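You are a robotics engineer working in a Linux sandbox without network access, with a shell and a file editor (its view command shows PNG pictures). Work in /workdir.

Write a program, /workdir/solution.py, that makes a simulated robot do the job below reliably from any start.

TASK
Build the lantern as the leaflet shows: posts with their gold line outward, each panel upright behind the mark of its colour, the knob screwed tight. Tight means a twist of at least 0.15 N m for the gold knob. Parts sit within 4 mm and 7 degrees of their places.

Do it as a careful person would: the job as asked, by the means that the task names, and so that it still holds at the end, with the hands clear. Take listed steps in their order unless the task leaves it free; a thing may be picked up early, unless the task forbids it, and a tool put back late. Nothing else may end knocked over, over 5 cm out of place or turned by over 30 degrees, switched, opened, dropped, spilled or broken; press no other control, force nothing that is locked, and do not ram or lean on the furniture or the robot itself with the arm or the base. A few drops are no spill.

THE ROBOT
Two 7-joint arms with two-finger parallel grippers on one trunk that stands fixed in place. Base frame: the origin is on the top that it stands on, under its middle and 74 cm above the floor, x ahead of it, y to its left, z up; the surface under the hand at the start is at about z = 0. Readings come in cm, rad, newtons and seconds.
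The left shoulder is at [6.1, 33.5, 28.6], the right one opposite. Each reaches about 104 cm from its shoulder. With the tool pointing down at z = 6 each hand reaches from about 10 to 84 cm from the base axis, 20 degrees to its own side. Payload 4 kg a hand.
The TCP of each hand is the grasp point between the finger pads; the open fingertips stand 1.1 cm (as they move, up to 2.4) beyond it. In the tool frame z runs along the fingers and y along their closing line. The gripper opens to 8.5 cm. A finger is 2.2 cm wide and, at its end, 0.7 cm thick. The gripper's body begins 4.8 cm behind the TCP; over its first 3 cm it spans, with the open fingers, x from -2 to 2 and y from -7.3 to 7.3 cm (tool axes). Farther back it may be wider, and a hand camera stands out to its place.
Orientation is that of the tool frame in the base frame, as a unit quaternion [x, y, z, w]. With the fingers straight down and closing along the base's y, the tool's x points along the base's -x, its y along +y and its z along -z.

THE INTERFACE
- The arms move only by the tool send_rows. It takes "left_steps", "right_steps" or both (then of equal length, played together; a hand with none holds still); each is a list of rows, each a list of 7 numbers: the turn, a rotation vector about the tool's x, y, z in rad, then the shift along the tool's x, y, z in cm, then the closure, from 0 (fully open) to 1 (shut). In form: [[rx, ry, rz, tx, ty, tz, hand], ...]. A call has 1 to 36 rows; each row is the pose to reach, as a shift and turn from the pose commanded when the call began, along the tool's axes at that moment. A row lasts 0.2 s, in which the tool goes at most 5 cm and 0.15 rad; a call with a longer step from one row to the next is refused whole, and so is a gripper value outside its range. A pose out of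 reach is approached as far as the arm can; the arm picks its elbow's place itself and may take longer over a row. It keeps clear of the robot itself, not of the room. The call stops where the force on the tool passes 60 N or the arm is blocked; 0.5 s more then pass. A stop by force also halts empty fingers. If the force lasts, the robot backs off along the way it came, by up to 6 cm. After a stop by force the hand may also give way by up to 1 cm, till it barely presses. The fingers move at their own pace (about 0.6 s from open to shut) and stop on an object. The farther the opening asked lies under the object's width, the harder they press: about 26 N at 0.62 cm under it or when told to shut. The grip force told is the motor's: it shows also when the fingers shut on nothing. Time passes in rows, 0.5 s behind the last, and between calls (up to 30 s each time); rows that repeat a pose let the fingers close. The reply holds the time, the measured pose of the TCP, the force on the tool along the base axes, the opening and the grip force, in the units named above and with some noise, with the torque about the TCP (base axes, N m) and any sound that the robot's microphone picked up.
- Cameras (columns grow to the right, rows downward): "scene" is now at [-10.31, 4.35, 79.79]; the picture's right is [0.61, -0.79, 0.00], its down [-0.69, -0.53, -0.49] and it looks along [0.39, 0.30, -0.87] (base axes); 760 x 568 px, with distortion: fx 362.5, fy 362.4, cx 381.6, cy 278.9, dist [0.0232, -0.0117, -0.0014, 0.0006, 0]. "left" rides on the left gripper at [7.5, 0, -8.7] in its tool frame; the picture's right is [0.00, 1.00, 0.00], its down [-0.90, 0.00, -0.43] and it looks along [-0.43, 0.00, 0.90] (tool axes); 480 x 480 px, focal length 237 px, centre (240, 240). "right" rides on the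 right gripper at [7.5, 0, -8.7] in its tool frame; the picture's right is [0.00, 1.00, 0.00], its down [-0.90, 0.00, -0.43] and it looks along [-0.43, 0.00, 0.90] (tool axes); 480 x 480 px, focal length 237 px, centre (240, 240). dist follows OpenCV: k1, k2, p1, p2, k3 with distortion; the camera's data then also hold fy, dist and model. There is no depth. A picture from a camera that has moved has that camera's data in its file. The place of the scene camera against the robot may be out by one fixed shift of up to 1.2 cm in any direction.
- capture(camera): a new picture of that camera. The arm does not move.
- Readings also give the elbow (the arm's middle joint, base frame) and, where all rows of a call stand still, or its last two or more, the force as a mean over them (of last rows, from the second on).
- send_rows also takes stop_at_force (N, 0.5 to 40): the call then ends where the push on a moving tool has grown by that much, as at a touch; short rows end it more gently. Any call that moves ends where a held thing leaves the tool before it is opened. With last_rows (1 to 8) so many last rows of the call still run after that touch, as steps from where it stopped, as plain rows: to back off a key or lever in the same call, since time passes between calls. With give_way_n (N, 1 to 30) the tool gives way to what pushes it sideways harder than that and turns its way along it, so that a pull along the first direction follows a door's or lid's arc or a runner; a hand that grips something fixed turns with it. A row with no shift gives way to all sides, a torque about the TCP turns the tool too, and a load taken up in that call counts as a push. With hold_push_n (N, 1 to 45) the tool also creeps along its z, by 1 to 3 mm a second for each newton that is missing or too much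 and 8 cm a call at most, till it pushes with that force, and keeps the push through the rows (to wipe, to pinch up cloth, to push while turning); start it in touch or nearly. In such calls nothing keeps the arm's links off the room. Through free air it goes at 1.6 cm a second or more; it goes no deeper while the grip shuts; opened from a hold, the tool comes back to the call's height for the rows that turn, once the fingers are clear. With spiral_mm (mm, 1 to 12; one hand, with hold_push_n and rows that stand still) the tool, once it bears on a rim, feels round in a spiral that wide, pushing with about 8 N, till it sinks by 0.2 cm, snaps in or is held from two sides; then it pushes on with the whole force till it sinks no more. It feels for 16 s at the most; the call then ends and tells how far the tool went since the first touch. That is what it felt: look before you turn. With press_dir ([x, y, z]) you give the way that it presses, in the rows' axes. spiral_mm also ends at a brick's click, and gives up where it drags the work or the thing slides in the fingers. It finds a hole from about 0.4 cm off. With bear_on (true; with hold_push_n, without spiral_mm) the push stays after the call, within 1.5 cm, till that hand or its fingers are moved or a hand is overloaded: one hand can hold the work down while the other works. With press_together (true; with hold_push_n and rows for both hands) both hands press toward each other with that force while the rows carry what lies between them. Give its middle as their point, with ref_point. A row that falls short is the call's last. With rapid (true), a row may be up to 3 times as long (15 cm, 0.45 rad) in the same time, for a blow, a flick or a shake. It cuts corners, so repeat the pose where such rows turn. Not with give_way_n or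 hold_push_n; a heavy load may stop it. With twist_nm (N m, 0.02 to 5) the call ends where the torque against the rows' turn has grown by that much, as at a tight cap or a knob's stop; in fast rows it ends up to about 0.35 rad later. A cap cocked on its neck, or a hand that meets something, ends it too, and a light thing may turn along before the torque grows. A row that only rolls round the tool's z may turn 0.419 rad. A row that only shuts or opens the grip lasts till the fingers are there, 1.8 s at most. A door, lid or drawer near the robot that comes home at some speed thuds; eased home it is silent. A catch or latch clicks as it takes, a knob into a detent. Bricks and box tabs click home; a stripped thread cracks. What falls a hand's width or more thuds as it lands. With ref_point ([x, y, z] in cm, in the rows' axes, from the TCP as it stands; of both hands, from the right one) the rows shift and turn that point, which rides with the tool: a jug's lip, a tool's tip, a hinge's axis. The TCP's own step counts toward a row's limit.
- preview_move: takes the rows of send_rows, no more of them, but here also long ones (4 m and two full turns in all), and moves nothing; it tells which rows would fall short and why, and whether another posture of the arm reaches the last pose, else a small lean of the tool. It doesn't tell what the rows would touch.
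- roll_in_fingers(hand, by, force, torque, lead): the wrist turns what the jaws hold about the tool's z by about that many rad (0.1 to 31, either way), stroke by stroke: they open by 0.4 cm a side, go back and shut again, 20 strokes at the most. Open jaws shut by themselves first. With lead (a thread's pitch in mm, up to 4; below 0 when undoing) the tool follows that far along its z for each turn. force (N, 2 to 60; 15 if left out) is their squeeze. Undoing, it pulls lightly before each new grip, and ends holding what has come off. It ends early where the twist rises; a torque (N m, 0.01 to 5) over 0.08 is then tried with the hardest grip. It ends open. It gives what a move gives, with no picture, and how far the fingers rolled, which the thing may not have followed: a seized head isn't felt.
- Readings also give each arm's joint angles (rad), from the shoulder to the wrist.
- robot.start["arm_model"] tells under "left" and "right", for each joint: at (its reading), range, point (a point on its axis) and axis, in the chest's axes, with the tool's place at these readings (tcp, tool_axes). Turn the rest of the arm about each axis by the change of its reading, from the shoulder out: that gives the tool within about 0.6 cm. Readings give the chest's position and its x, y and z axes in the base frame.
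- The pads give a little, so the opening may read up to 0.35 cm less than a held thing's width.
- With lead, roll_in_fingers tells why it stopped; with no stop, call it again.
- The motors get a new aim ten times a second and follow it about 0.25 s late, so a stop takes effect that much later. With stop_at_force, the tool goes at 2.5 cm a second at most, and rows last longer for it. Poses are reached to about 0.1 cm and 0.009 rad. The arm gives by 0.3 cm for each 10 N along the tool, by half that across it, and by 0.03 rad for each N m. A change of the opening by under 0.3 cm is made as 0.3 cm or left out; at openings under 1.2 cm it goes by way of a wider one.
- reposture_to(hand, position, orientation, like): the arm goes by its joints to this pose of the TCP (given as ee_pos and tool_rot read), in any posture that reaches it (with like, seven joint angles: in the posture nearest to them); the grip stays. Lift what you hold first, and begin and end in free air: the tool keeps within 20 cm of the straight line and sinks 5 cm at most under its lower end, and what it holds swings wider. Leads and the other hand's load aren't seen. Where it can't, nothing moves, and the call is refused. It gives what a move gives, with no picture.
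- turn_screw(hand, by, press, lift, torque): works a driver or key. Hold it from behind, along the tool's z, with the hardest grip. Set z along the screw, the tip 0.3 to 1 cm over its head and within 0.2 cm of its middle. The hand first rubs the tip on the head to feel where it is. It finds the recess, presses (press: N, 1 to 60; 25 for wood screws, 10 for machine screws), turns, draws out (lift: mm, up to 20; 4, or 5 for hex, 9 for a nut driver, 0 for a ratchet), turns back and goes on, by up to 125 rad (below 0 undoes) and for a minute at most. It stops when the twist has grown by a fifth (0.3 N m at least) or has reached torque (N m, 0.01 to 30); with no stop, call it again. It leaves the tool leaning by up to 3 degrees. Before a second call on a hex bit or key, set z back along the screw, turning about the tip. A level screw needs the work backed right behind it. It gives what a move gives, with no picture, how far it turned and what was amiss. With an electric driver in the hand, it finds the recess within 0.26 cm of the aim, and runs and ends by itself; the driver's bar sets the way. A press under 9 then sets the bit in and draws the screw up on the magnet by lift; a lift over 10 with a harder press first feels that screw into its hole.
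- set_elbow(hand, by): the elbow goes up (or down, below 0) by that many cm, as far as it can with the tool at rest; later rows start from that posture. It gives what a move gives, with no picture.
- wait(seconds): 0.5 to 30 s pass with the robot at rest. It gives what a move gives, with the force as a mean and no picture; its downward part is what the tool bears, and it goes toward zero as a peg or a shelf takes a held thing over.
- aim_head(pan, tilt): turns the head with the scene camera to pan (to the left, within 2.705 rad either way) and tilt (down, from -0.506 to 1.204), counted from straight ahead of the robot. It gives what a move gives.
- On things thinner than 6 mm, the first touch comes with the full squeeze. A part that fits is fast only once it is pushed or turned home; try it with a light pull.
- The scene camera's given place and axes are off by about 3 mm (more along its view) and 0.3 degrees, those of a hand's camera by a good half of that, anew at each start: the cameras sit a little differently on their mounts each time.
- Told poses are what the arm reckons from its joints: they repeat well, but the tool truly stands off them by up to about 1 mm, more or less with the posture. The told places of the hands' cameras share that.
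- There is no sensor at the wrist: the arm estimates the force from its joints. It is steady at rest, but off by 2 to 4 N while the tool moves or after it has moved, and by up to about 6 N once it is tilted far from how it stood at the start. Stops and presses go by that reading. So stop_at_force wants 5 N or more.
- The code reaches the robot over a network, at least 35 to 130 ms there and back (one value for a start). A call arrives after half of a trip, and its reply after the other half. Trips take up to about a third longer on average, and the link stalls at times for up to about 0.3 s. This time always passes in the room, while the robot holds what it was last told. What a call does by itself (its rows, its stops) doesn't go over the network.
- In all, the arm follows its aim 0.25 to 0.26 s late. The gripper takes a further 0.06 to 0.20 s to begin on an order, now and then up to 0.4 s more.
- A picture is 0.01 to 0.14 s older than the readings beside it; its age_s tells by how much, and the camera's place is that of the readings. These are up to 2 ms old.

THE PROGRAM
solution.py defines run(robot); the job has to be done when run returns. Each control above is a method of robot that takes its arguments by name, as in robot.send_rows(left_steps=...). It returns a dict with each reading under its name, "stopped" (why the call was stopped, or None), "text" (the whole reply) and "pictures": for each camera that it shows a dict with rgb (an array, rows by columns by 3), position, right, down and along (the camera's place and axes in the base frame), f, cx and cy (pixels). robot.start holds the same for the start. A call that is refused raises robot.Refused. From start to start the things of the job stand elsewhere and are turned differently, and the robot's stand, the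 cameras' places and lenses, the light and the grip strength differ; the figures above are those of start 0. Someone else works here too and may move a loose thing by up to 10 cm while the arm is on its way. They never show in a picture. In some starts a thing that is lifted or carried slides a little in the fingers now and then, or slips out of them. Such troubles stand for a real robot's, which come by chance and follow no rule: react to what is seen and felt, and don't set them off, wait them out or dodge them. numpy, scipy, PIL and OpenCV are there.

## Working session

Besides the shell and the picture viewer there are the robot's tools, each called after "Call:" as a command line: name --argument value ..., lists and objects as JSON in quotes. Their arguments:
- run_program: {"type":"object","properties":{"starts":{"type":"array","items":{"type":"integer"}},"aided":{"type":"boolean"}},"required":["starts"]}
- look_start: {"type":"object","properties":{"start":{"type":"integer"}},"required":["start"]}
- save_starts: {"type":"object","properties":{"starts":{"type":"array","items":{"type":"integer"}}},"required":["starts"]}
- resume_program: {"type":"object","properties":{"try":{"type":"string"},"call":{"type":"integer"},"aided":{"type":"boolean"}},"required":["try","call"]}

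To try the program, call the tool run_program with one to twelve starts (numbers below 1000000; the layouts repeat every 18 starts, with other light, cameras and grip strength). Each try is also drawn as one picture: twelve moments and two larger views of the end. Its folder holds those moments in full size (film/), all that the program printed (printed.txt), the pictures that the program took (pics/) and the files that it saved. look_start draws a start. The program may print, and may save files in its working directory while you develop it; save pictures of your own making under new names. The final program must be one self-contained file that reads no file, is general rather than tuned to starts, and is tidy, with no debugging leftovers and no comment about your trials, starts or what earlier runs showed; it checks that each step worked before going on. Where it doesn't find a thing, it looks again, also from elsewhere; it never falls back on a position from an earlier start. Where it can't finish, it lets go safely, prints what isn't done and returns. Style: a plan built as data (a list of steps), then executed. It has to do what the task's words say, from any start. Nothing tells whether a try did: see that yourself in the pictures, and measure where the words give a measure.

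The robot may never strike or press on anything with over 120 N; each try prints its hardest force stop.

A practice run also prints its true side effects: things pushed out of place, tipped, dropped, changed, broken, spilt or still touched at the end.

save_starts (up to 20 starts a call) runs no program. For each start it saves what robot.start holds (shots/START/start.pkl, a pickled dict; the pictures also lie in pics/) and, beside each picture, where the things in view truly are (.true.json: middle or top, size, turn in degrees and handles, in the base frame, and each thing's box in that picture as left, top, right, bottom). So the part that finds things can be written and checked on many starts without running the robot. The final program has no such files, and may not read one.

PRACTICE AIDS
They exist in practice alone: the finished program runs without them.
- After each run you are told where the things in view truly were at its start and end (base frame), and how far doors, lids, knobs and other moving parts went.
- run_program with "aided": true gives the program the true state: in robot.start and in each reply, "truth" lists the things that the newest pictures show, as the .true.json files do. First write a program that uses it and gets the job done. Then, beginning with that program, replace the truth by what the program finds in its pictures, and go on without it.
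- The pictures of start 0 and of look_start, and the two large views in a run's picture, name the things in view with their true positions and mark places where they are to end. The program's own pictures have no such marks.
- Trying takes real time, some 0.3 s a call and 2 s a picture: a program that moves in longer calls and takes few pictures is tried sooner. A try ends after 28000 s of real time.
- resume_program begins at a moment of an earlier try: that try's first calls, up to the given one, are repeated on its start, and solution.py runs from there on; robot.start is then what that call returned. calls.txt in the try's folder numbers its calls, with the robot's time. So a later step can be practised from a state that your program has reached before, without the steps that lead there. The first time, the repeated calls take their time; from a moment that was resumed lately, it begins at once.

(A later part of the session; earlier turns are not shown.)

```bash
cd /workdir; cat src/c_arm.py src/d_vision.py
```

```text
# ---------------------------------------------------------------- the arm

class Chain:
    """Forward and inverse kinematics of one arm."""

    def __init__(self, start, side):
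        model = start["arm_model"][side]
        axes, origin = np.array(start["chest axes"], float).T, np.array(start["chest position"], float)
        self.at = np.array(model["at"])
        self.low, self.high = np.array(model["range"]).T
        self.points = np.array(model["point"]) @ axes.T + origin
        self.axes = np.array(model["axis"]) @ axes.T
        self.axes /= norm(self.axes, axis=1)[:, None]
        self.tcp = axes @ model["tcp"] + origin
        self.tool = Rotation.from_matrix(axes @ np.array(model["tool_axes"]).T).as_matrix()
        self.base = self.points[0, :2]
        self.shoulder = np.r_[self.base, self.points[1, 2]]
        upright, points, _ = self.forward(np.zeros(7))
        self.links = np.diff([*points[1::2, 2], upright[2, 3]])

    def forward(self, angles):
        """The tool's pose, and a point on each joint's axis and its direction."""
        turn, offset = np.eye(3), np.zeros(3)
        points, axes = np.empty((7, 3)), np.empty((7, 3))
        for i in range(7):
            points[i], axes[i] = turn @ self.points[i] + offset, turn @ self.axes[i]
            turn = turn @ cv2.Rodrigues(self.axes[i] * (angles[i] - self.at[i]))[0]
            offset = points[i] - turn @ self.points[i]
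        pose = shift(*(turn @ self.tcp + offset))
        pose[:3, :3] = turn @ self.tool
        return pose, points, axes

    def postures(self, pose, swivel):
        """Joint angles for a pose with the third joint at swivel, the links' small side offsets left out."""
        wrist = pose[:3, 3] - self.links[2] * pose[:3, 2] - self.shoulder
        upper, lower = self.links[:2]
        bend = np.arccos(np.clip((wrist @ wrist - upper ** 2 - lower ** 2) / (2 * upper * lower), -1, 1))
        ahead, aside = lower * np.sin(bend) * np.cos(swivel), lower * np.sin(bend) * np.sin(swivel)
        out = wrist[0] ** 2 + wrist[1] ** 2 - aside ** 2
        if out < 25 or not 0.3 < bend < self.high[3]:
            return []
        swing = np.arctan2(aside, out ** 0.5) - np.arctan2(wrist[1], wrist[0])
        pitch = np.arctan2(out ** 0.5, wrist[2]) - np.arctan2(ahead, upper + lower * np.cos(bend))
        rest = (spin(Z, -swing) @ spin(Y, pitch) @ spin(Z, swivel) @ spin(Y, bend)).T[:3, :3] @ pose[:3, :3]
        both = [np.array([swing, pitch, swivel, bend, np.arctan2(flip * rest[1, 2], flip * rest[0, 2]),
                          flip * np.arccos(np.clip(rest[2, 2], -1, 1)), np.arctan2(-flip * rest[2, 1], flip * rest[2, 0])])
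                for flip in (1, -1)]
        return [angles for angles in both if (abs(angles) < self.high - 0.09).all() and abs(swing) < 2.4]

    def reach(self, pose, near):
        """The posture for a pose that follows on from a near one, or None."""
        return next((angles for angles in self.postures(pose, near[2]) if abs(angles - near).max() < 1.3), None)

    def exact(self, pose, angles):
        """Corrects a posture for the links' side offsets."""
        for _ in range(3):
            now, points, axes = self.forward(angles)
            error = np.r_[(pose - now)[:3, 3] / 30, unscrew(pose @ inv(now))[3:]]
            jacobian = np.c_[np.cross(axes, now[:3, 3] - points) / 30, axes].T
            angles = angles + jacobian.T @ np.linalg.solve(jacobian @ jacobian.T + 1e-3 * np.eye(6), error)
        return angles


class Arm:
    """Moves one arm and keeps track of what it was last told and what it read."""

    def __init__(self, robot, side):
        self.robot, self.side = robot, side
        self.chain = Chain(robot.start, side)
        self.reply = robot.start
        self.aim = self.pose
        self.closure = 1 - self.opening / OPEN
        self.held = 0

    def reading(self, name):
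        return np.array(self.reply[f"{self.side}_{name}"], float)

    @property
    def pose(self):
        pose = shift(*self.reading("ee_pos"))
        pose[:3, :3] = Rotation.from_quat(self.reading("tool_rot")).as_matrix()
        return pose

    @property
    def angles(self):
        return self.reading("joint angles")

    @property
    def width(self):
        return float(self.reading("gripper_width"))

    @property
    def opening(self):
        """The width to the nearest mm, for the hand's shape."""
        return round(min(self.width, OPEN), 1)

    def call(self, control, aim, **arguments):
        """Runs one control; tells whether it was stopped."""
        try:
            self.reply = getattr(self.robot, control)(**arguments)
        except self.robot.Refused as refusal:
            raise NoWay(f"the robot refused a move ({refusal})")
        stopped = self.reply["stopped"]
        self.aim = self.pose if stopped or aim is None else aim
        if "left the tool" in (stopped or "") or self.width < self.held / 2:
            self.held = 0
            raise Slipped("the part slipped out of the fingers")
        return bool(stopped)

    def rows(self, poses, **options):
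        rows = [[*map(float, np.roll(unscrew(inv(self.aim) @ pose), 3)), self.closure] for pose in poses]
        return self.call("send_rows", None if "hold_push_n" in options else poses[-1], **{f"{self.side}_steps": rows}, **options)

    def line(self, goal, step=2.5, **options):
        """Goes straight to a pose and rests there; tells whether it was stopped on the way."""
        start, way = self.aim, unscrew(inv(self.aim) @ goal)
        count = int(max(1, np.ceil(norm(way[:3]) / step), np.ceil(norm(way[3:]) / 0.12)))
        poses = [start @ screw(way * k / count) for k in range(1, count + 1)] + [goal]
        return any(self.rows(poses[i:i + 36], **options) for i in range(0, len(poses), 36))

    def is_at(self, goal):
        miss = unscrew(inv(goal) @ self.pose)
        return norm(miss[:3]) < 0.35 and norm(miss[3:]) < 0.04

    def go(self, goal, step=2.5, **options):
        """A straight move that has to arrive."""
        for _ in range(2):
            if self.line(goal, step, **options):
                raise Trouble("the hand met something on its way")
            if self.is_at(goal):
                return
            self.aim = self.pose
        raise Trouble("the arm fell short of its aim")

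    def go_to(self, place):
        self.go(shift(*(place - self.aim[:3, 3])) @ self.aim, step=2)

    def grip(self, width):
        self.closure, self.held = float(1 - width / OPEN), 0
        self.rows([self.aim] * 4)

    def swing(self, angles, pose=None):
        """Goes by the joints to a posture."""
        pose = self.chain.forward(angles)[0] if pose is None else pose
        if self.call("reposture_to", pose, hand=self.side, position=pose[:3, 3].tolist(),
                     orientation=Rotation.from_matrix(pose[:3, :3]).as_quat().tolist(), like=angles.tolist()):
            raise Trouble("the arm met something on its way")
        if not self.is_at(pose):
            self.aim = self.pose
            raise Trouble("the arm fell short of its aim")
# ---------------------------------------------------------------- pictures

COLOURS = ["table", "any", "red", "brown", "tan", "white", "gold", "cream", "mark"]


def ramp(value, low, high):
    return np.clip((value - low) / (high - low), 0, 1)


def colour_maps(rgb, free):
    """How much each pixel speaks for (+) or against (-) each colour, judged against the blue table."""
    logs = np.log(rgb + 4)
    blue = free & (logs[..., 2] - logs[..., 0] > 0.2) & (logs[..., 2] - logs[..., 1] > 0.07) & (rgb[..., 2] > 45)
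    if blue.sum() > 3000:
        logs = logs - np.median(logs[blue], axis=0) + np.log([104, 128, 154])
    warm, cool, light = logs[..., 0] - logs[..., 1], logs[..., 2] - logs[..., 1], logs[..., 1] - np.log(128)
    table = ramp(cool - warm, 0.14, 0.26) * ramp(cool, 0.03, 0.1)
    red = ramp(warm, 0.4, 0.65) * ramp(light + warm, -0.55, -0.3)
    brown = ramp(warm, -0.02, 0.08) * ramp(light + warm, 0.2, -0.1) * ramp(cool, -0.4, -0.25) * (1 - red)
    yellow = ramp(warm, 0.0, 0.08) * ramp(warm, 0.65, 0.45)
    tan = yellow * ramp(cool, -0.1, -0.2) * ramp(cool, -0.85, -0.65) * ramp(light, -0.9, -0.5)
    gold = yellow * ramp(cool, -0.35, -0.6)
    white = ramp(abs(warm), 0.18, 0.1) * ramp(abs(cool + 0.05), 0.25, 0.15) * ramp(light, -0.1, 0.15)
    cream = ramp(abs(warm - 0.1), 0.11, 0.06) * ramp(abs(cool + 0.13), 0.12, 0.07) * ramp(light, -1.3, -0.9)
    against = [1 - table, red, brown, tan, white, gold, cream, np.maximum(red, ramp(light, 0.1, 0.3) * (1 - table))]
    return np.stack([1.3 * table - 0.3] + [colour - table for colour in against], -1).astype(np.float32)


@lru_cache(None)
def hand_mask(width, eye, focal, size):
    """Which pixels of the hand camera the hand itself leaves free."""
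    eye = np.reshape(eye, (4, 4))
    u, v = np.meshgrid(*[(np.arange(0, size, 4) + 2 - size / 2) / focal] * 2)
    far = moved(eye, 40 * np.c_[u.ravel(), v.ravel(), np.ones(u.size)])
    hidden = Solid(hand(width).pieces[:-3]).hides(far, eye[:3, 3], slack=-0.15).reshape(u.shape)
    return cv2.resize(hidden.astype(np.float32), (size, size)) == 0


class Picture:
    """A picture of the hand camera; mount is the shared correction to the camera's told pose."""

    def __init__(self, data, tool, width, mount):
        self.told = shift(*data["position"])
        self.told[:3, :3] = Rotation.from_matrix(np.array([data["right"], data["down"], data["along"]]).T).as_matrix()
        self.mount, self.focal = mount, data["f"]
        self.centre = np.array([data["cx"], data["cy"]]) - 0.5
        self.size = len(data["rgb"])
        self.rgb = cv2.GaussianBlur(np.asarray(data["rgb"], np.float32), (0, 0), 0.7)
        self.eye = inv(tool) @ self.told
        self.free = hand_mask(width, tuple(self.eye.round(2).ravel()), self.focal, self.size)
        self.maps = colour_maps(self.rgb, self.free)

    def imagined(self, tool):
        """The same camera with the tool elsewhere, to tell what would be in view."""
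        other = copy(self)
        other.told = tool @ self.eye
        return other

    @property
    def pose(self):
        return self.told @ screw(self.mount)

    def pixels(self, points):
        local = moved(inv(self.pose), points)
        return local[..., :2] / np.maximum(local[..., 2:], 0.01) * self.focal + self.centre

    def cells(self, points, free):
        """The nearest row and column for each point, and whether the picture shows that place."""
        u, v = np.moveaxis(np.clip(self.pixels(points) + 0.5, 0, self.size - 1).astype(int), -1, 0)
        return v, u, (np.minimum(u, v) > 2) & (np.maximum(u, v) < self.size - 3) & free[v, u]

    def sample(self, pixels):
        flat = pixels.reshape(len(pixels), -1, 2).astype(np.float32)
        return cv2.remap(self.rgb, flat, None, cv2.INTER_LINEAR, borderMode=cv2.BORDER_REPLICATE).reshape(*pixels.shape[:-1], 3)

    def shows(self, points, things):
        """Which points are in view and hidden by none of the things."""
        shown = self.cells(points, self.free)[2]
        for thing in things:
            back, solid = inv(thing.pose), thing.shape.solid
            local, eye = moved(back, points), moved(back, self.pose[:3, 3])
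            rays = local - eye
            near = shown & (norm(np.cross(rays, solid.middle - eye), axis=1) < solid.radius * norm(rays, axis=1))
            if near.any():
                shown[near] = ~solid.hides(local[near], eye)
        return shown

    def without(self, things, margin=0):
        """The free pixels that show none of the things."""
        free = self.free.astype(np.uint8)
        for thing in things:
            for piece in thing.shape.solid.pieces:
                points = moved(thing.pose, piece.corners)
                points = points[moved(inv(self.pose), points)[:, 2] > 1]
                if len(points) > 2:
                    cv2.fillConvexPoly(free, cv2.convexHull(self.pixels(points).round().astype(np.int32)), 0)
        return cv2.erode(free, np.ones((2 * margin + 1,) * 2)) > 0


# ---------------------------------------------------------------- finding things by colour

def colour_codes(thing):
    return np.array([COLOURS.index(thing.colour or colour) for colour in thing.shape.colours])


def probes_of(thing, rest, members):
    """Points to look at on a thing in a resting pose, and on the table round it, with their colours."""
    parts = [(rest @ inv(thing.pose) @ member.pose, member.shape) for member in members]
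    points = np.concatenate([moved(pose, shape.probes) for pose, shape in parts])
    normals = np.concatenate([shape.normals @ pose[:3, :3].T for pose, shape in parts])
    colours = np.concatenate([colour_codes(member) for member in members])
    outline = moved(rest, thing.shape.solid.corners)[:, :2]
    outline = outline[ConvexHull(outline).vertices]
    for a, b in zip(outline, np.roll(outline, -1, 0)):
        out = np.r_[b[1] - a[1], a[0] - b[0], 0] / norm(b - a)
        rim = np.c_[np.linspace(a, b, int(norm(b - a)) + 3)[1:-1], np.zeros(int(norm(b - a)) + 1)] + 0.7 * out
        points, normals = np.r_[points, rim], np.r_[normals, [out + 0.3 * Z] * len(rim)]
        colours = np.r_[colours, [0] * len(rim)]
    keep = normals[:, 2] > -0.5
    for pose, shape in parts[1:]:
        keep &= (colours == 0) | ~shape.solid.hides(moved(inv(pose), points + 0.6 * normals), moved(inv(pose), 200 * Z))
    keep = np.flatnonzero(keep)
    keep = np.random.default_rng(0).permutation(keep)
    rank = np.array([(colours[keep[:i]] == colours[k]).sum() for i, k in enumerate(keep)])
    keep = keep[np.argsort(rank, kind="stable")][:min(200, (rank < 80).sum())]
    return points[keep], normals[keep], colours[keep]


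def colour_score(places, probes, pictures, masks):
    """How well the colours agree, from -1 to 1, for each (x, y, yaw)."""
    points, normals, colours = probes
    cos, sin = np.cos(places[:, 2:]), np.sin(places[:, 2:])

    def turned(v):
        return np.stack([cos * v[:, 0] - sin * v[:, 1], sin * v[:, 0] + cos * v[:, 1], 0 * cos + v[:, 2]], -1)

    points, normals = turned(points) + places[:, None] * (1, 1, 0), turned(normals)
    total, count = 0, 0
    for picture, mask in zip(pictures, masks):
        v, u, seen = picture.cells(points, mask)
        seen &= np.einsum("ijk,ijk->ij", normals, picture.pose[:3, 3] - points) > 0
        total, count = total + picture.maps[v, u, colours] * seen, count + seen
    kinds = np.unique(colours)[:, None] == colours
    return ((total @ kinds.T) / (count @ kinds.T + 0.15 * kinds.sum(1))).mean(1)


def agreement(things, pictures, around):
    """How well the colours agree with some things where they are believed to be."""
    scores = []
    for thing, picture in product(things, pictures):
        points, normals = moved(thing.pose, thing.shape.probes), thing.shape.normals @ thing.pose[:3, :3].T
        shown = ((picture.pose[:3, 3] - points) * normals).sum(1) > 0
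        shown[shown] = picture.shows((points + 0.5 * normals)[shown], around)
        v, u, _ = picture.cells(points[shown], picture.free)
        scores += list(picture.maps[v, u, colour_codes(thing)[shown]])
    return np.mean(scores or [0])


def leaders(places, scores, each, count):
    """The best places, but only a few from each part of the table."""
    places = places[np.argsort(-scores)][:20 * count]
    cells = np.unique(places[:, :2] // 5, axis=0, return_inverse=True)[1].ravel()
    order = np.argsort(cells, kind="stable")
    rank = np.arange(len(order)) - np.searchsorted(cells[order], cells[order])
    return places[np.sort(order[rank < each])][:count]


def search(thing, pictures, known, middle, radius):
    """Likely places for a thing within a radius by its colours: (score, pose) pairs, the best first."""
    masks = [picture.without(known) for picture in pictures]
    taken = cKDTree(np.concatenate([[(1e3, 1e3)]] + [moved(t.pose, t.shape.skin)[:, :2] for t in known]))
    pitch = np.clip(thing.shape.solid.radius / 6, 0.7, 2.5)
    axis = np.arange(-radius, radius + pitch, pitch)
    grid = np.array([xy for xy in product(axis, axis) if np.hypot(*xy) <= radius]) + middle[:2]
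    spots = [picture.cells(np.c_[grid, np.full(len(grid), 1.0)], mask) for picture, mask in zip(pictures, masks)]
    filled = sum(picture.maps[v, u, 1] * seen for picture, (v, u, seen) in zip(pictures, spots)) > 0
    grid = grid[filled & (taken.query(grid)[0] > 1.0)]
    rng, found = np.random.default_rng(0), []
    for rest in thing.shape.rests if len(grid) else ():
        probes = probes_of(thing, rest, thing.group)
        repeat = thing.shape.repeat if tilt(rest) < 0.1 else 2 * np.pi
        yaws = np.arange(0, repeat + 1e-6, 0.2 if pitch > 1 else 0.5)
        places = np.array([(*xy, yaw) for xy in grid for yaw in yaws
                           if thing.kind != "leaflet" or xy @ (np.cos(yaw), np.sin(yaw)) < 0])
        for count, each, keep in ((15, 40, 4000), (60, 8, 400), (None, 2, 24)):
            few = [array[:count] for array in probes]
            scores = np.concatenate([colour_score(chunk, few, pictures, masks)
                                     for chunk in np.array_split(places, len(places) // 10000 + 1)])
            places = leaders(places, scores, each, keep)
        for spread in (0.6, 0.5, 0.4, 0.25, 0.15, 0.1):
            trials = places + rng.normal(size=(16, *places.shape)) * spread * (pitch, pitch, 0.25 * (repeat > 0))
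            trials[0] = places
            scores = colour_score(trials.reshape(-1, 3), probes, pictures, masks).reshape(16, -1)
            places = trials[scores.argmax(0), np.arange(len(places))]
        found += [(score, shift(*place[:2]) @ spin(Z, place[2]) @ rest) for score, place in zip(scores.max(0), places)]
    return sorted(found, key=lambda pair: -pair[0])


def search_fallen(thing, pictures, known, middle, radius):
    """Likely poses for a thing that may lie or lean any way within a radius: (score, pose) pairs, the best first."""
    rng, solid = np.random.default_rng(0), thing.shape.solid
    few = rng.permutation(len(thing.shape.probes))[:120]
    probes, colours = thing.shape.probes[few] - solid.middle, colour_codes(thing)[few]
    main = np.bincount(colours).argmax()
    masks = [picture.without([other for other in known if other.shape.solid.high[2] > 3 or other.place[2] > 3], margin=2)
             for picture in pictures]

    def evidence(points, codes):
        spots = (picture.cells(points, mask) for picture, mask in zip(pictures, masks))
        total, count = np.sum([((picture.maps[v, u, codes] - 0.3) * seen, seen) for picture, (v, u, seen) in zip(pictures, spots)], 0)
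        return total / (count + 2) - (points[..., 2] < -0.2)

    def scores(places, rotations, count):
        return evidence(probes[:count] @ rotations.as_matrix().transpose(0, 2, 1) + places[:, None], colours[:count]).mean(1)

    axis = np.arange(-radius, radius, 0.9)
    grid = np.stack(np.meshgrid(axis + middle[0], axis + middle[1], np.arange(0.5, 16, 0.9)), -1).reshape(-1, 3)
    places = np.repeat(leaders(grid, evidence(grid, main), 150, 500), 120, axis=0)
    rotations = Rotation.random(len(places), random_state=0)
    for count, keep, spread in ((12, 600, 1.2), (25, 400, 1.0), (40, 200, 0.8), (40, 100, 0.6), (60, 60, 0.5),
                                (60, 40, 0.4), (120, 30, 0.3), (120, 30, 0.2), (120, 30, 0.1)):
        best = np.argsort(-scores(places, rotations, count))[:keep]
        places, rotations = places[best], rotations[best]
        for _ in range(2):
            steps = rng.normal(size=(12, len(places), 6)) * spread * (np.arange(12) > 0)[:, None, None]
            parents = np.tile(np.arange(len(places)), 12)
            trials = (places[parents] + steps[..., :3].reshape(-1, 3),
                      Rotation.from_rotvec(steps[..., 3:].reshape(-1, 3) * 1.5 / solid.radius) * rotations[parents])
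            best = scores(*trials, count).reshape(12, -1).argmax(0) * len(places) + np.arange(len(places))
            places, rotations = trials[0][best], trials[1][best]
    found = [(score, screw(np.r_[place, turn]) @ shift(*-solid.middle))
             for score, place, turn in zip(scores(places, rotations, None), places, rotations.as_rotvec())]
    return sorted(found, key=lambda pair: -pair[0])


# ---------------------------------------------------------------- fitting things by their edges

def visible_edges(picture, things, around):
    """Points on the outlines and creases that a picture should show, with the edges' directions and bright sides."""
    edges = np.concatenate([thing.shape.edges @ thing.pose[:3, :3].T + np.outer([1, 0, 0, 0, 0], thing.place)
                            for thing in things])
    point, along, first, second, bright = edges.transpose(1, 0, 2)
    sight = picture.pose[:3, 3] - point
    sight /= norm(sight, axis=1)[:, None]
    facing = np.sort([(first * sight).sum(1), (second * sight).sum(1)], axis=0)
    keep = (facing[1] > 0) & ((facing[0] < 0) | (facing[0] > 0.15) & ((first * second).sum(1) < 0.6) & ~bright.any(1))
    keep &= abs((along * sight).sum(1)) < 0.97
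    keep[keep] = picture.shows(point[keep], around)
    return point[keep], along[keep], bright[keep]


def find_edges(picture, things, around, reach):
    """Looks across each visible edge for the step in colour: points, pixel normals, pixels, found."""
    point, along, bright = visible_edges(picture, things, around)
    if not len(point):
        return point, np.zeros((0, 2)), np.zeros((0, 2)), np.zeros(0, bool)
    pixel = picture.pixels(point)
    tangent = picture.pixels(point + 0.01 * along) - pixel
    tangent /= norm(tangent, axis=1)[:, None]
    normal = tangent[:, ::-1] * (-1, 1)
    across = np.arange(-reach - 2, reach + 2.1, 0.25)
    spots = pixel[:, None, None] + normal[:, None, None] * across[:, None, None] + tangent[:, None, None] * [[-1], [0], [1]]
    profile = picture.sample(spots).mean(2)
    rise, across = profile[:, 4:] - profile[:, :-4], across[2:-2]
    lighter = ((picture.pixels(point + 0.01 * bright) - pixel) * normal).sum(1)
    slope = norm(rise, axis=-1) * (rise.sum(2) * lighter[:, None] >= 0)
    peaks = (slope >= np.roll(slope, 1, 1)) & (slope >= np.roll(slope, -1, 1)) & (abs(across) <= reach)
    best = (np.sqrt(slope) * peaks * np.exp(-(across / reach) ** 2)).argmax(1)
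    height = (slope * peaks)[np.arange(len(best)), best]
    weight = np.clip(slope - 0.7 * height[:, None], 0, None) * (abs(across - across[best, None]) < 1.3) + 1e-9
    offset = (weight * across).sum(1) / weight.sum(1)
    return point, normal, pixel + normal * offset[:, None], height > 3


def fit(thing, pictures, around, play, frame=None, mount_play=(0,) * 6, reaches=(5, 3, 2, 1.5, 1.5), members=None):
    """Moves a thing until its edges lie on those in the pictures; gives the share that do.

    play is how far it is likely to be off along and about the axes of frame, by default its own pose.
    With mount_play the camera's mount is corrected along with it.
    """
    frame, play = thing.pose if frame is None else frame, np.r_[play, mount_play]
    axes, start, change, share = frame[:3, :3], inv(frame) @ thing.pose, np.zeros(12), 0.0
    for reach in reaches if pictures else ():
        rows, misses, expected = [], [], 8
        pivot = frame[:3, 3] + axes @ (change * play)[:3]
        for picture in pictures:
            point, normal, pixel, found = find_edges(picture, members or thing.group, around, reach)
            expected += len(point)
            point, normal, pixel, eye = point[found], normal[found], pixel[found], picture.pose
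            local = moved(inv(eye), point)
            slope = np.c_[normal, -(normal * local[:, :2]).sum(1) / local[:, 2]] * picture.focal / local[:, 2:]
            push = slope @ eye[:3, :3].T
            rows.append(np.c_[push @ axes, np.cross(point - pivot, push) @ axes, -slope, -np.cross(local, slope)])
            misses.append(((pixel - picture.pixels(point)) * normal).sum(1))
        rows, misses = np.concatenate(rows) * play, np.concatenate(misses)
        if len(misses) < 8:
            return 0.0
        step = np.zeros(12)
        for scale in np.geomspace(reach, max(0.35, reach / 5), 6):
            weight = 1 / (1 + ((misses - rows @ step) / scale) ** 2) ** 2
            step = np.linalg.solve((rows.T * weight) @ rows + np.eye(12), (rows.T * weight) @ misses - change)
        share = (abs(misses - rows @ step) < 0.8).sum() / expected
        change += step
        thing.move_to(frame @ screw((change * play)[:6]) @ start)
        pictures[0].mount += (step * play)[6:]
    return share


def best_fit(thing, starts, merit):
    """Fits a thing from several poses and leaves it at the best result, or the first of nearly equal ones."""
    results = []
    for start in starts:
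        thing.move_to(start)
        results.append((merit() + 0.025 * (not results), thing.pose))
    best, pose = max(results, key=lambda result: result[0], default=(0, thing.pose))
    thing.move_to(pose)
    return best
```

```bash
cd /workdir; cat src/e_plan.py src/z_dev.py dev/patch.py dev/build.sh
```

```text
# ---------------------------------------------------------------- planning grips and paths

Handling = namedtuple("Handling", "width opening rise yaws leans spots rolls", defaults=[(0,)])
Grasp = namedtuple("Grasp", "pose cost")
Move = namedtuple("Move", "cost part goal handling grasp pick_angles place_angles")

# Per kind: its width in the fingers, their opening beforehand, how high it is lifted straight up, the ways
# the fingers may close and lean in degrees, and spots (sideways, lowest finger corner, fingertip overhang).
LEANS = (0, 10, -10, 18, -18, 25, -25, 32, -32, 40, -40)
HANDLING = {
    "lamp": Handling(3.85, 5.8, 5.0, range(0, 360, 20), (0, 20, -20, 36, 40, -56, -62), ((0, 0.35, 1.0),)),
    "post": Handling(1.55, 3.0, 15.5, (90, 270), LEANS, ((-0.16, 9.7, 1.0), (-0.16, 10.4, 1.0))),
    "panel": Handling(6.2, 7.2, 12.5, (90, 270), LEANS, ((0, 8.5, 1.0),)),
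    "crown": Handling(3.45, 5.5, 4.0, range(0, 360, 60), (0, 12, -12, 24, -24, -36, -46, -55, -62), ((0, 1.05, 0.8),)),
    "roof": Handling(2.9, 5.0, 4.0, range(0, 360, 30), (0, 12, -12, -24, -36), ((0, 3.42, 0.7),)),
    "knob": Handling(2.75, 4.6, 5.0, range(0, 360, 30), (0,), ((0, 0.4, 0.45),)),
}
# Grips that serve only to stand a part up somewhere else.
SLANTS, SQUARE = (45, -45, 35, -35, 55, -55, 20, -20, 65, -65), (90, -90, 70, -70, 110, -110, 45, -45, 135, -135, 20, -20)
REGRIPS = {
    "foot": [Handling(0.6, 3.0, 1.5, range(0, 360, 30), (0, -15, 15, -30, 30), ((0, 15.5, 1.0),))],
    "lamp": [Handling(3.85, 5.2, 3.0, range(0, 360, 15), (*LEANS, -48, -56, -62), ((0, 1.3, 1.0),)),
             Handling(3.1, 4.1, 3.0, range(0, 360, 5), (0, *range(-16, -32, -2)), ((0, 3.1, 0.5),), (0, 8, -8, 16, -16))],
    "post": [Handling(1.95, 3.8, 6.0, range(0, 360, 30), SLANTS, tuple(product([-0.1], (9.5, 7.5), (0.6, 0, -0.3, -0.6))))],
    "panel": [Handling(6.2, 7.2, 6.0, (90, 270), SLANTS, ((0, 8.5, 1.0),))],
    "crown": [HANDLING["crown"]],
    "roof": [HANDLING["roof"]],
    "knob": [Handling(2.75, 4.6, 4.0, range(0, 360, 18), (20, -20, 45, -45), ((0, 0.22, 0.45),))],
}
# Grips that serve only to lay a fallen part down in a better way.
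FLAT_GRIPS = {
    "lamp": Handling(3.85, 5.2, 4.0, range(0, 360, 15), SQUARE, ((0, 0.3, 1.0),)),
    "post": Handling(1.95, 3.8, 6.0, range(0, 360, 30), SQUARE, tuple(product([-0.1], (5.7, 8.5, 2.9), (0.8, 0.38)))),
    "panel": Handling(6.2, 7.2, 6.0, (90, 270), SQUARE, tuple(product([0], (4.3, 6.4, 2.2, 8.2, 0.4), (0.07,)))),
    "knob": Handling(2.75, 4.6, 4.0, range(0, 360, 18), SQUARE, ((0, -0.3, 0.9),)),
}
BACK_OFF = 7.0
NEEDED = np.array([0.12] * 2 + [0.3] * 6 + [0.4, 0.6, 0.6, 0.6, 0.8, 0.8])


@lru_cache(None)
def grasps(handling):
    """The tool's poses on a part, in the part's own frame."""
    found = []
    for yaw, lean, roll, spot in product(handling.yaws, handling.leans, handling.rolls, handling.spots):
        side, floor, overhang = spot
        height = floor + overhang * np.cos(lean * DEG) + 1.1 * abs(np.sin(lean * DEG))
        pose = shift(side, 0, height) @ pointing_down(yaw * DEG, lean * DEG) @ spin(X, roll * DEG)
        found.append(Grasp(pose @ shift(z=overhang - fingertip(handling.width)),
                           ((abs(lean) - handling.leans[0]) / 25) ** 2 + abs(roll) / 5 + 0.4 * handling.spots.index(spot)))
    return found


def tube(a, b, radius):
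    """Points on an upright or slanting column from a to b."""
    ring = [radius * np.array([np.cos(angle), np.sin(angle), 0]) for angle in np.arange(12) * np.pi / 6]
    return (np.linspace(a, b, int(norm(np.subtract(b, a)) / 2) + 2)[:, None] + ring).reshape(-1, 3)


class Space:
    """The room that the things and the robot's own parts leave for the arm."""

    def __init__(self, chain, fixed, things):
        self.chain = chain
        self.points = np.concatenate([fixed] + [moved(thing.pose, thing.shape.skin) for thing in things])
        self.tall = self.points[self.points[:, 2] > 10][::3]

    def gaps(self, pose, solid, extra=np.zeros((0, 3))):
        """The room round each piece of a solid, up to 4 cm."""
        near = self.points[norm(self.points - moved(pose, solid.middle), axis=1) < solid.radius + 4]
        local = moved(inv(pose), np.r_[near, extra])
        local = local[((local > solid.low - 4) & (local < solid.high + 4)).all(1)]
        above_table = np.minimum.reduceat(moved(pose, solid.corners)[:, 2], solid.first_corners)
        return np.minimum(solid.distances(local).min(0, initial=4), above_table)

    def room(self, angles, width, load=None):
        """The least room round the hand, and round the forearm and the load."""
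        pose, joints, _ = self.chain.forward(angles)
        upper_arm = tube(joints[1], joints[3], 5.5)
        forearm = np.linspace(joints[3], joints[5], 7)[1:]
        tall = self.tall[norm(self.tall - forearm[3], axis=1) < 25]
        rest = min(norm(tall[:, None] - forearm, axis=2).min(initial=10), forearm[:, 2].min()) - 5
        if load:
            rest = min(rest, self.gaps(pose @ load.pose, load.part.shape.solid, upper_arm).min())
        return self.gaps(pose, hand(width), upper_arm).min(), rest

    def strain(self, angles):
        """How awkward a posture is: near the joints' ends, twisted, or with a straight wrist."""
        spare = np.minimum(angles - self.chain.low, self.chain.high - angles)
        return (3 * (ramp(spare, 0.45, 0.1) ** 2).sum() + 3 * ramp(abs(angles[5]), 0.45, 0.1)
                + abs(angles[2]) + ramp(abs(angles[4]), 1.2, 2.5))

    def follow(self, stops):
        """Cost and best posture at the first of some (pose, opening) stops, for going on to all the others."""
        options = []
        for swivel in (0, 0.4, -0.4, 0.8, -0.8, 1.2, -1.2):
            for first in self.chain.postures(stops[0][0], swivel):
                postures = [self.chain.reach(pose, first) for pose, _ in stops]
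                if all(angles is not None for angles in postures):
                    options.append((max(map(self.strain, postures)) + abs(np.array(postures) - first).max(), postures))
            if options and min(cost for cost, _ in options) < abs(swivel) + 0.6:
                break
        crowding = 0
        for pose, width in stops if options else ():
            ratio = self.gaps(pose, hand(width)) / NEEDED
            if ratio.min() < 1:
                return np.inf, None
            crowding = max(crowding, 2 * (ramp(ratio, 3, 1) ** 2).sum())
        for cost, postures in sorted(options, key=lambda option: option[0]):
            rooms = [self.room(self.chain.exact(stops[i][0], postures[i]), stops[i][1]) for i in (0, -1)]
            if (np.array(rooms) > (0.05, 1)).all():
                return cost + crowding, postures[0]
        return np.inf, None

    def access(self, pose, handling, rise):
        """Cost and posture for coming to a pose with open fingers and for lifting the part from there."""
        if pose[2, 2] > -0.3:
            return np.inf, None
        return self.follow([(pose @ shift(z=-back), handling.opening) for back in (0, 2.5, BACK_OFF)]
                           + [(shift(z=up) @ pose, handling.width) for up in (0, rise / 3, rise)])

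    def route(self, start, goal, width, load):
        """Postures that lead clear of everything from one posture to another, by a short and low way."""
        def room(angles):
            return min(self.room(angles, width, load))

        def exits(angles, swings):
            pose = self.chain.forward(angles)[0]
            out = pose[:2, 3] - self.chain.base
            ways = [shift(*(out * (radius / norm(out) - 1)), up)
                    for up, radius in product((0, 4, 10, 18, 28), (norm(out), norm(out) / 2 + 22, 40, 29))]
            found = [q for q in (self.chain.reach(way @ pose, angles) for way in ways[1:]) if q is not None]
            return [q for q in (q + np.eye(7)[0] * swing for q, swing in product(found, swings)) if room(q) > 1.5]

        ends = [(self.chain.forward(angles)[0][:3, 3], room(angles)) for angles in (start, goal)]

        @lru_cache(None)
        def clear(a, b, margin):
            count = int(abs(np.subtract(a, b)) @ (60, 60, 30, 45, 25, 30, 10) / 4) + 2
            for angles in np.random.default_rng(0).permutation(np.linspace(a, b, count)):
                place = self.chain.forward(angles)[0][:3, 3]
                if room(angles) < min(margin, *(min(0.7 * gap, gap - 0.1) + 0.1 * norm(place - end) for end, gap in ends)):
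                    return False
            return True

        for swings, margin in (((), 3), ((0,), 3), ((0, 0.25, -0.25), 1.8)):
            nodes = np.array([start, goal, *exits(start, swings), *exits(goal, swings)])
            lengths = norm(nodes[:, None, :4] - nodes[:, :4], axis=2) + 0.15
            while (before := dijkstra(lengths, indices=0, return_predecessors=True)[1])[1] >= 0:
                path = [1]
                while path[0]:
                    path.insert(0, before[path[0]])
                blocked = next(((i, j) for i, j in zip(path, path[1:]) if not clear(tuple(nodes[i]), tuple(nodes[j]), margin)), None)
                if not blocked:
                    return list(nodes[path[1:]])
                lengths[blocked] = 0
        raise NoWay("there is no clear way for the arm")


def choose_moves(parts, places, handling, drop, space_without, variety):
    """A move for each part such that all get one of the places, the easiest first.

    Each place is a list of equally good poses; the part comes down to it from drop above.
    A variety above 0 shuffles the liking for the grips, so that a new try differs from the last.
    """
    spaces, goals, known = [space_without(part) for part in parts], np.array(places), {}

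    def access(index, pose, rise):
        key = index, rise, (pose.round(2) + 0.0).tobytes()
        if key not in known:
            known[key] = spaces[index].access(pose, handling, rise)
        return known[key]

    options = [grasp for grasp in grasps(handling)
               if len(parts) > 1 or access(0, parts[0].pose @ grasp.pose, handling.rise)[1] is not None]
    likings = np.array([grasp.cost for grasp in options]) + variety * np.random.default_rng(variety).random(len(options))
    base = likings + np.array([norm(goals[..., :2, 3] - part.place[:2], axis=-1) / 15 for part in parts])[..., None]
    picks, puts = np.zeros((len(parts), len(options))), np.zeros((*goals.shape[:2], len(options)))
    moves, settled = [], not options
    while not settled:
        total = (picks[:, None, None] + puts + base).reshape(len(parts), len(places), -1)
        moves, settled = [], True
        for i, j in zip(*linear_sum_assignment(np.minimum(total.min(2), 1e3))):
            if np.isinf(total[i, j].min()):
                continue
            variant, k = divmod(total[i, j].argmin(), len(options))
            picks[i, k], pick = access(i, parts[i].pose @ options[k].pose, handling.rise)
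            if pick is not None:
                puts[j, variant, k], place = access(0, goals[j, variant] @ options[k].pose, drop)
            cost = picks[i, k] + puts[j, variant, k] + base[i, j, variant, k]
            if cost < total[i, j].min() + 0.5:
                moves.append(Move(cost, parts[i], goals[j, variant], handling, options[k].pose, pick, place))
            else:
                settled = False
    return sorted(moves, key=lambda move: move.cost)

# ======== dev logging
import pickle, traceback, time
np.set_printoptions(precision=3, suppress=True, linewidth=200)
_log = open('log.txt', 'w'); _pics = []; _truth = {}; _J = []
def log(*a): print(*a, file=_log, flush=True)
def _f(v, n=2): return '[' + ' '.join(('%.' + str(n) + 'f') % x for x in v) + ']'
_call = Arm.call; _n = [0]; _verbose = [False]
def call(self, control, aim, **kw):
    t0 = time.time()
    try:
        return _call(self, control, aim, **kw)
    finally:
        r = self.reply; _n[0] += 1
        extra = [l for l in r['text'].split('\n') if not l.startswith(('left', 'right', 'chest', 'head', 'time'))]
        extra = ['TOUCH' if 'changed by as much' in e else e for e in extra]
        if _verbose[0] or extra:
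            log('   #%d' % _n[0], control[:4], 't%.0f' % r['time_s'], _f(self.pose[:3, 3]), 'e', _f((self.pose - aim)[:3, 3]) if aim is not None else '', 'F', _f(self.reading('wrist_force'), 0), 'w', self.width, *extra)
Arm.call = call
Job = Builder
_picture = Job.picture
def picture(self, *a, **k):
    cap = self.robot.capture; got = {}
    class R:
        def capture(s, **kw):
            got.update(cap(**kw)); return got
    real, self.robot = self.robot, R()
    try: p = _picture(self, *a, **k)
    finally: self.robot = real
    _n[0] += 1
    d = dict(got['pictures']['left']); d['rgb'] = cv2.imencode('.png', d['rgb'])[1]
    p.index = len(_pics); p.truth = got.get('truth') or []
    _pics.append(dict(data=d, tool=self.arm.pose, width=self.arm.opening, truth=p.truth, mount=self.mount.copy(), call=_n[0],
        things=[(t.kind, t.pose, self.things.index(t.holder) if t.holder else -1, t.colour) for t in self.things], load=self.load and self.things.index(self.load.part)))
    return p
Job.picture = picture
def _err(thing, pictures):
    c = [t for p in pictures[-1:] for t in p.truth if t['name'].endswith(thing.kind)]
    if not c: return ''
    mid = moved(thing.pose, thing.shape.solid.middle)
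    t = min(c, key=lambda t: norm(mid - t['centre']))
    rep = np.degrees(thing.shape.repeat) or 1e-9
    return 'T %s yaw %.1f tilt %s/%.0f' % (_f(t['centre'] - mid), (t['yaw'] - np.degrees(heading(thing.pose)) + rep / 2) % rep - rep / 2, t['tilt'], np.degrees(tilt(thing.pose)))
_fit = fit; _quiet = [False]
def fit(thing, pictures, *a, **kw):
    before = thing.pose
    share = _fit(thing, pictures, *a, **kw); _last[:] = [pictures]
    d = unscrew(inv(before) @ thing.pose)
    if not _quiet[0]: log('  fit', thing.kind, [p.index for p in pictures][-2:], 's%.2f' % share, 'd', _f(d[:3]), _f(d[3:] * 1000, 0), 'z %.2f' % thing.place[2], _err(thing, pictures))
    return share
_best = best_fit; _last = []
def best_fit(thing, starts, merit):
    before = thing.pose; M = []; _quiet[0] = True
    try: r = _best(thing, starts, lambda: M.append(merit()) or M[-1])
    finally: _quiet[0] = False
    d = unscrew(inv(before) @ thing.pose)
    log('  best', thing.kind, [p.index for p in _last[0]][-2:], _f(sorted(M)[::-1][:3]), 'd', _f(d[:3]), _f(d[3:] * 1000, 0), 'z %.2f' % thing.place[2], _err(thing, _last[0]))
    return r
_fallen = search_fallen
def search_fallen(*a):
    r = _fallen(*a); log('  fallen', a[0].kind, *['%.2f %s %.0f' % (x[0], _f(x[1][:3, 3], 1), np.degrees(tilt(x[1]))) for x in r[:1]]); return r
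_agreement = agreement
def agreement(*a):
    r = _agreement(*a)
    if r < 0.3: log('  agree', a[0][0].kind, '%.2f' % r)
    return r
_search = search
def search(*a):
    r = _search(*a); log('  search', a[0].kind, *['%.2f %s' % (x[0], _f(x[1][:3, 3], 1)) for x in r[:1]]); return r
_choose = choose_moves
def choose_moves(*a, **kw):
    t0 = time.process_time(); r = _choose(*a, **kw)
    if r: log(' moves', a[0][0].kind, ['%.1f@%d' % (m.cost, round(np.degrees(np.arcsin(-m.grasp[2, 0])))) for m in r], 'q', *[_f(q) for m in r[:1] for q in (m.pick_angles, m.place_angles)], '%.1fs' % (time.process_time() - t0))
    return r
def _wrap(name, verbose=False):
    f = getattr(Job, name)
    def g(self, *a, **kw):
        log(name.upper(), '#%d' % _n[0], *[x if isinstance(x, str) else x.kind for x in a if isinstance(x, (str, Thing, Fitting))]); _J[:] = [self]
        old, _verbose[0] = _verbose[0], verbose
        try: return f(self, *a, **kw)
        except Trouble as e:
            log('  TROUBLE', name, e); raise
        finally: _verbose[0] = old
    setattr(Job, name, g)
for _name in DEV_WRAP: _wrap(_name.rstrip('!'), _name.endswith('!'))
PLAN = [s._replace(action=getattr(Job, s.action.__name__)) for s in PLAN]
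_run = run
def run(robot):
    t0 = time.time()
    try: _run(robot)
    except Exception:
        log(traceback.format_exc()); print(traceback.format_exc()[-400:])
    log('END mount', _J and _J[0].mount, 'cpu %.0f wall %.0f' % (time.process_time(), time.time() - t0))
    pickle.dump(_pics, open('pics.pkl', 'wb'))

DEV_WRAP = ['survey', 'read_foot', 'read_posts', 'read_panels', 'set_aside', 'assemble', 'lower', 'check_seated', 'screw_knob', 'turn_home!', 'recover', 'find_lost', 'examine', 'put_back', 'give_up']
#!/bin/bash
cd /workdir/src
{ for f in a_geometry b_things c_arm d_vision e_plan f_room g_build; do cat $f.py; [ $f != g_build ] && printf '\n\n'; done
if [ "$1" != clean ]; then cat ../dev/patch.py z_dev.py; fi; } > /workdir/solution.py
python -m py_compile /workdir/solution.py; rm -rf /workdir/__pycache__
```

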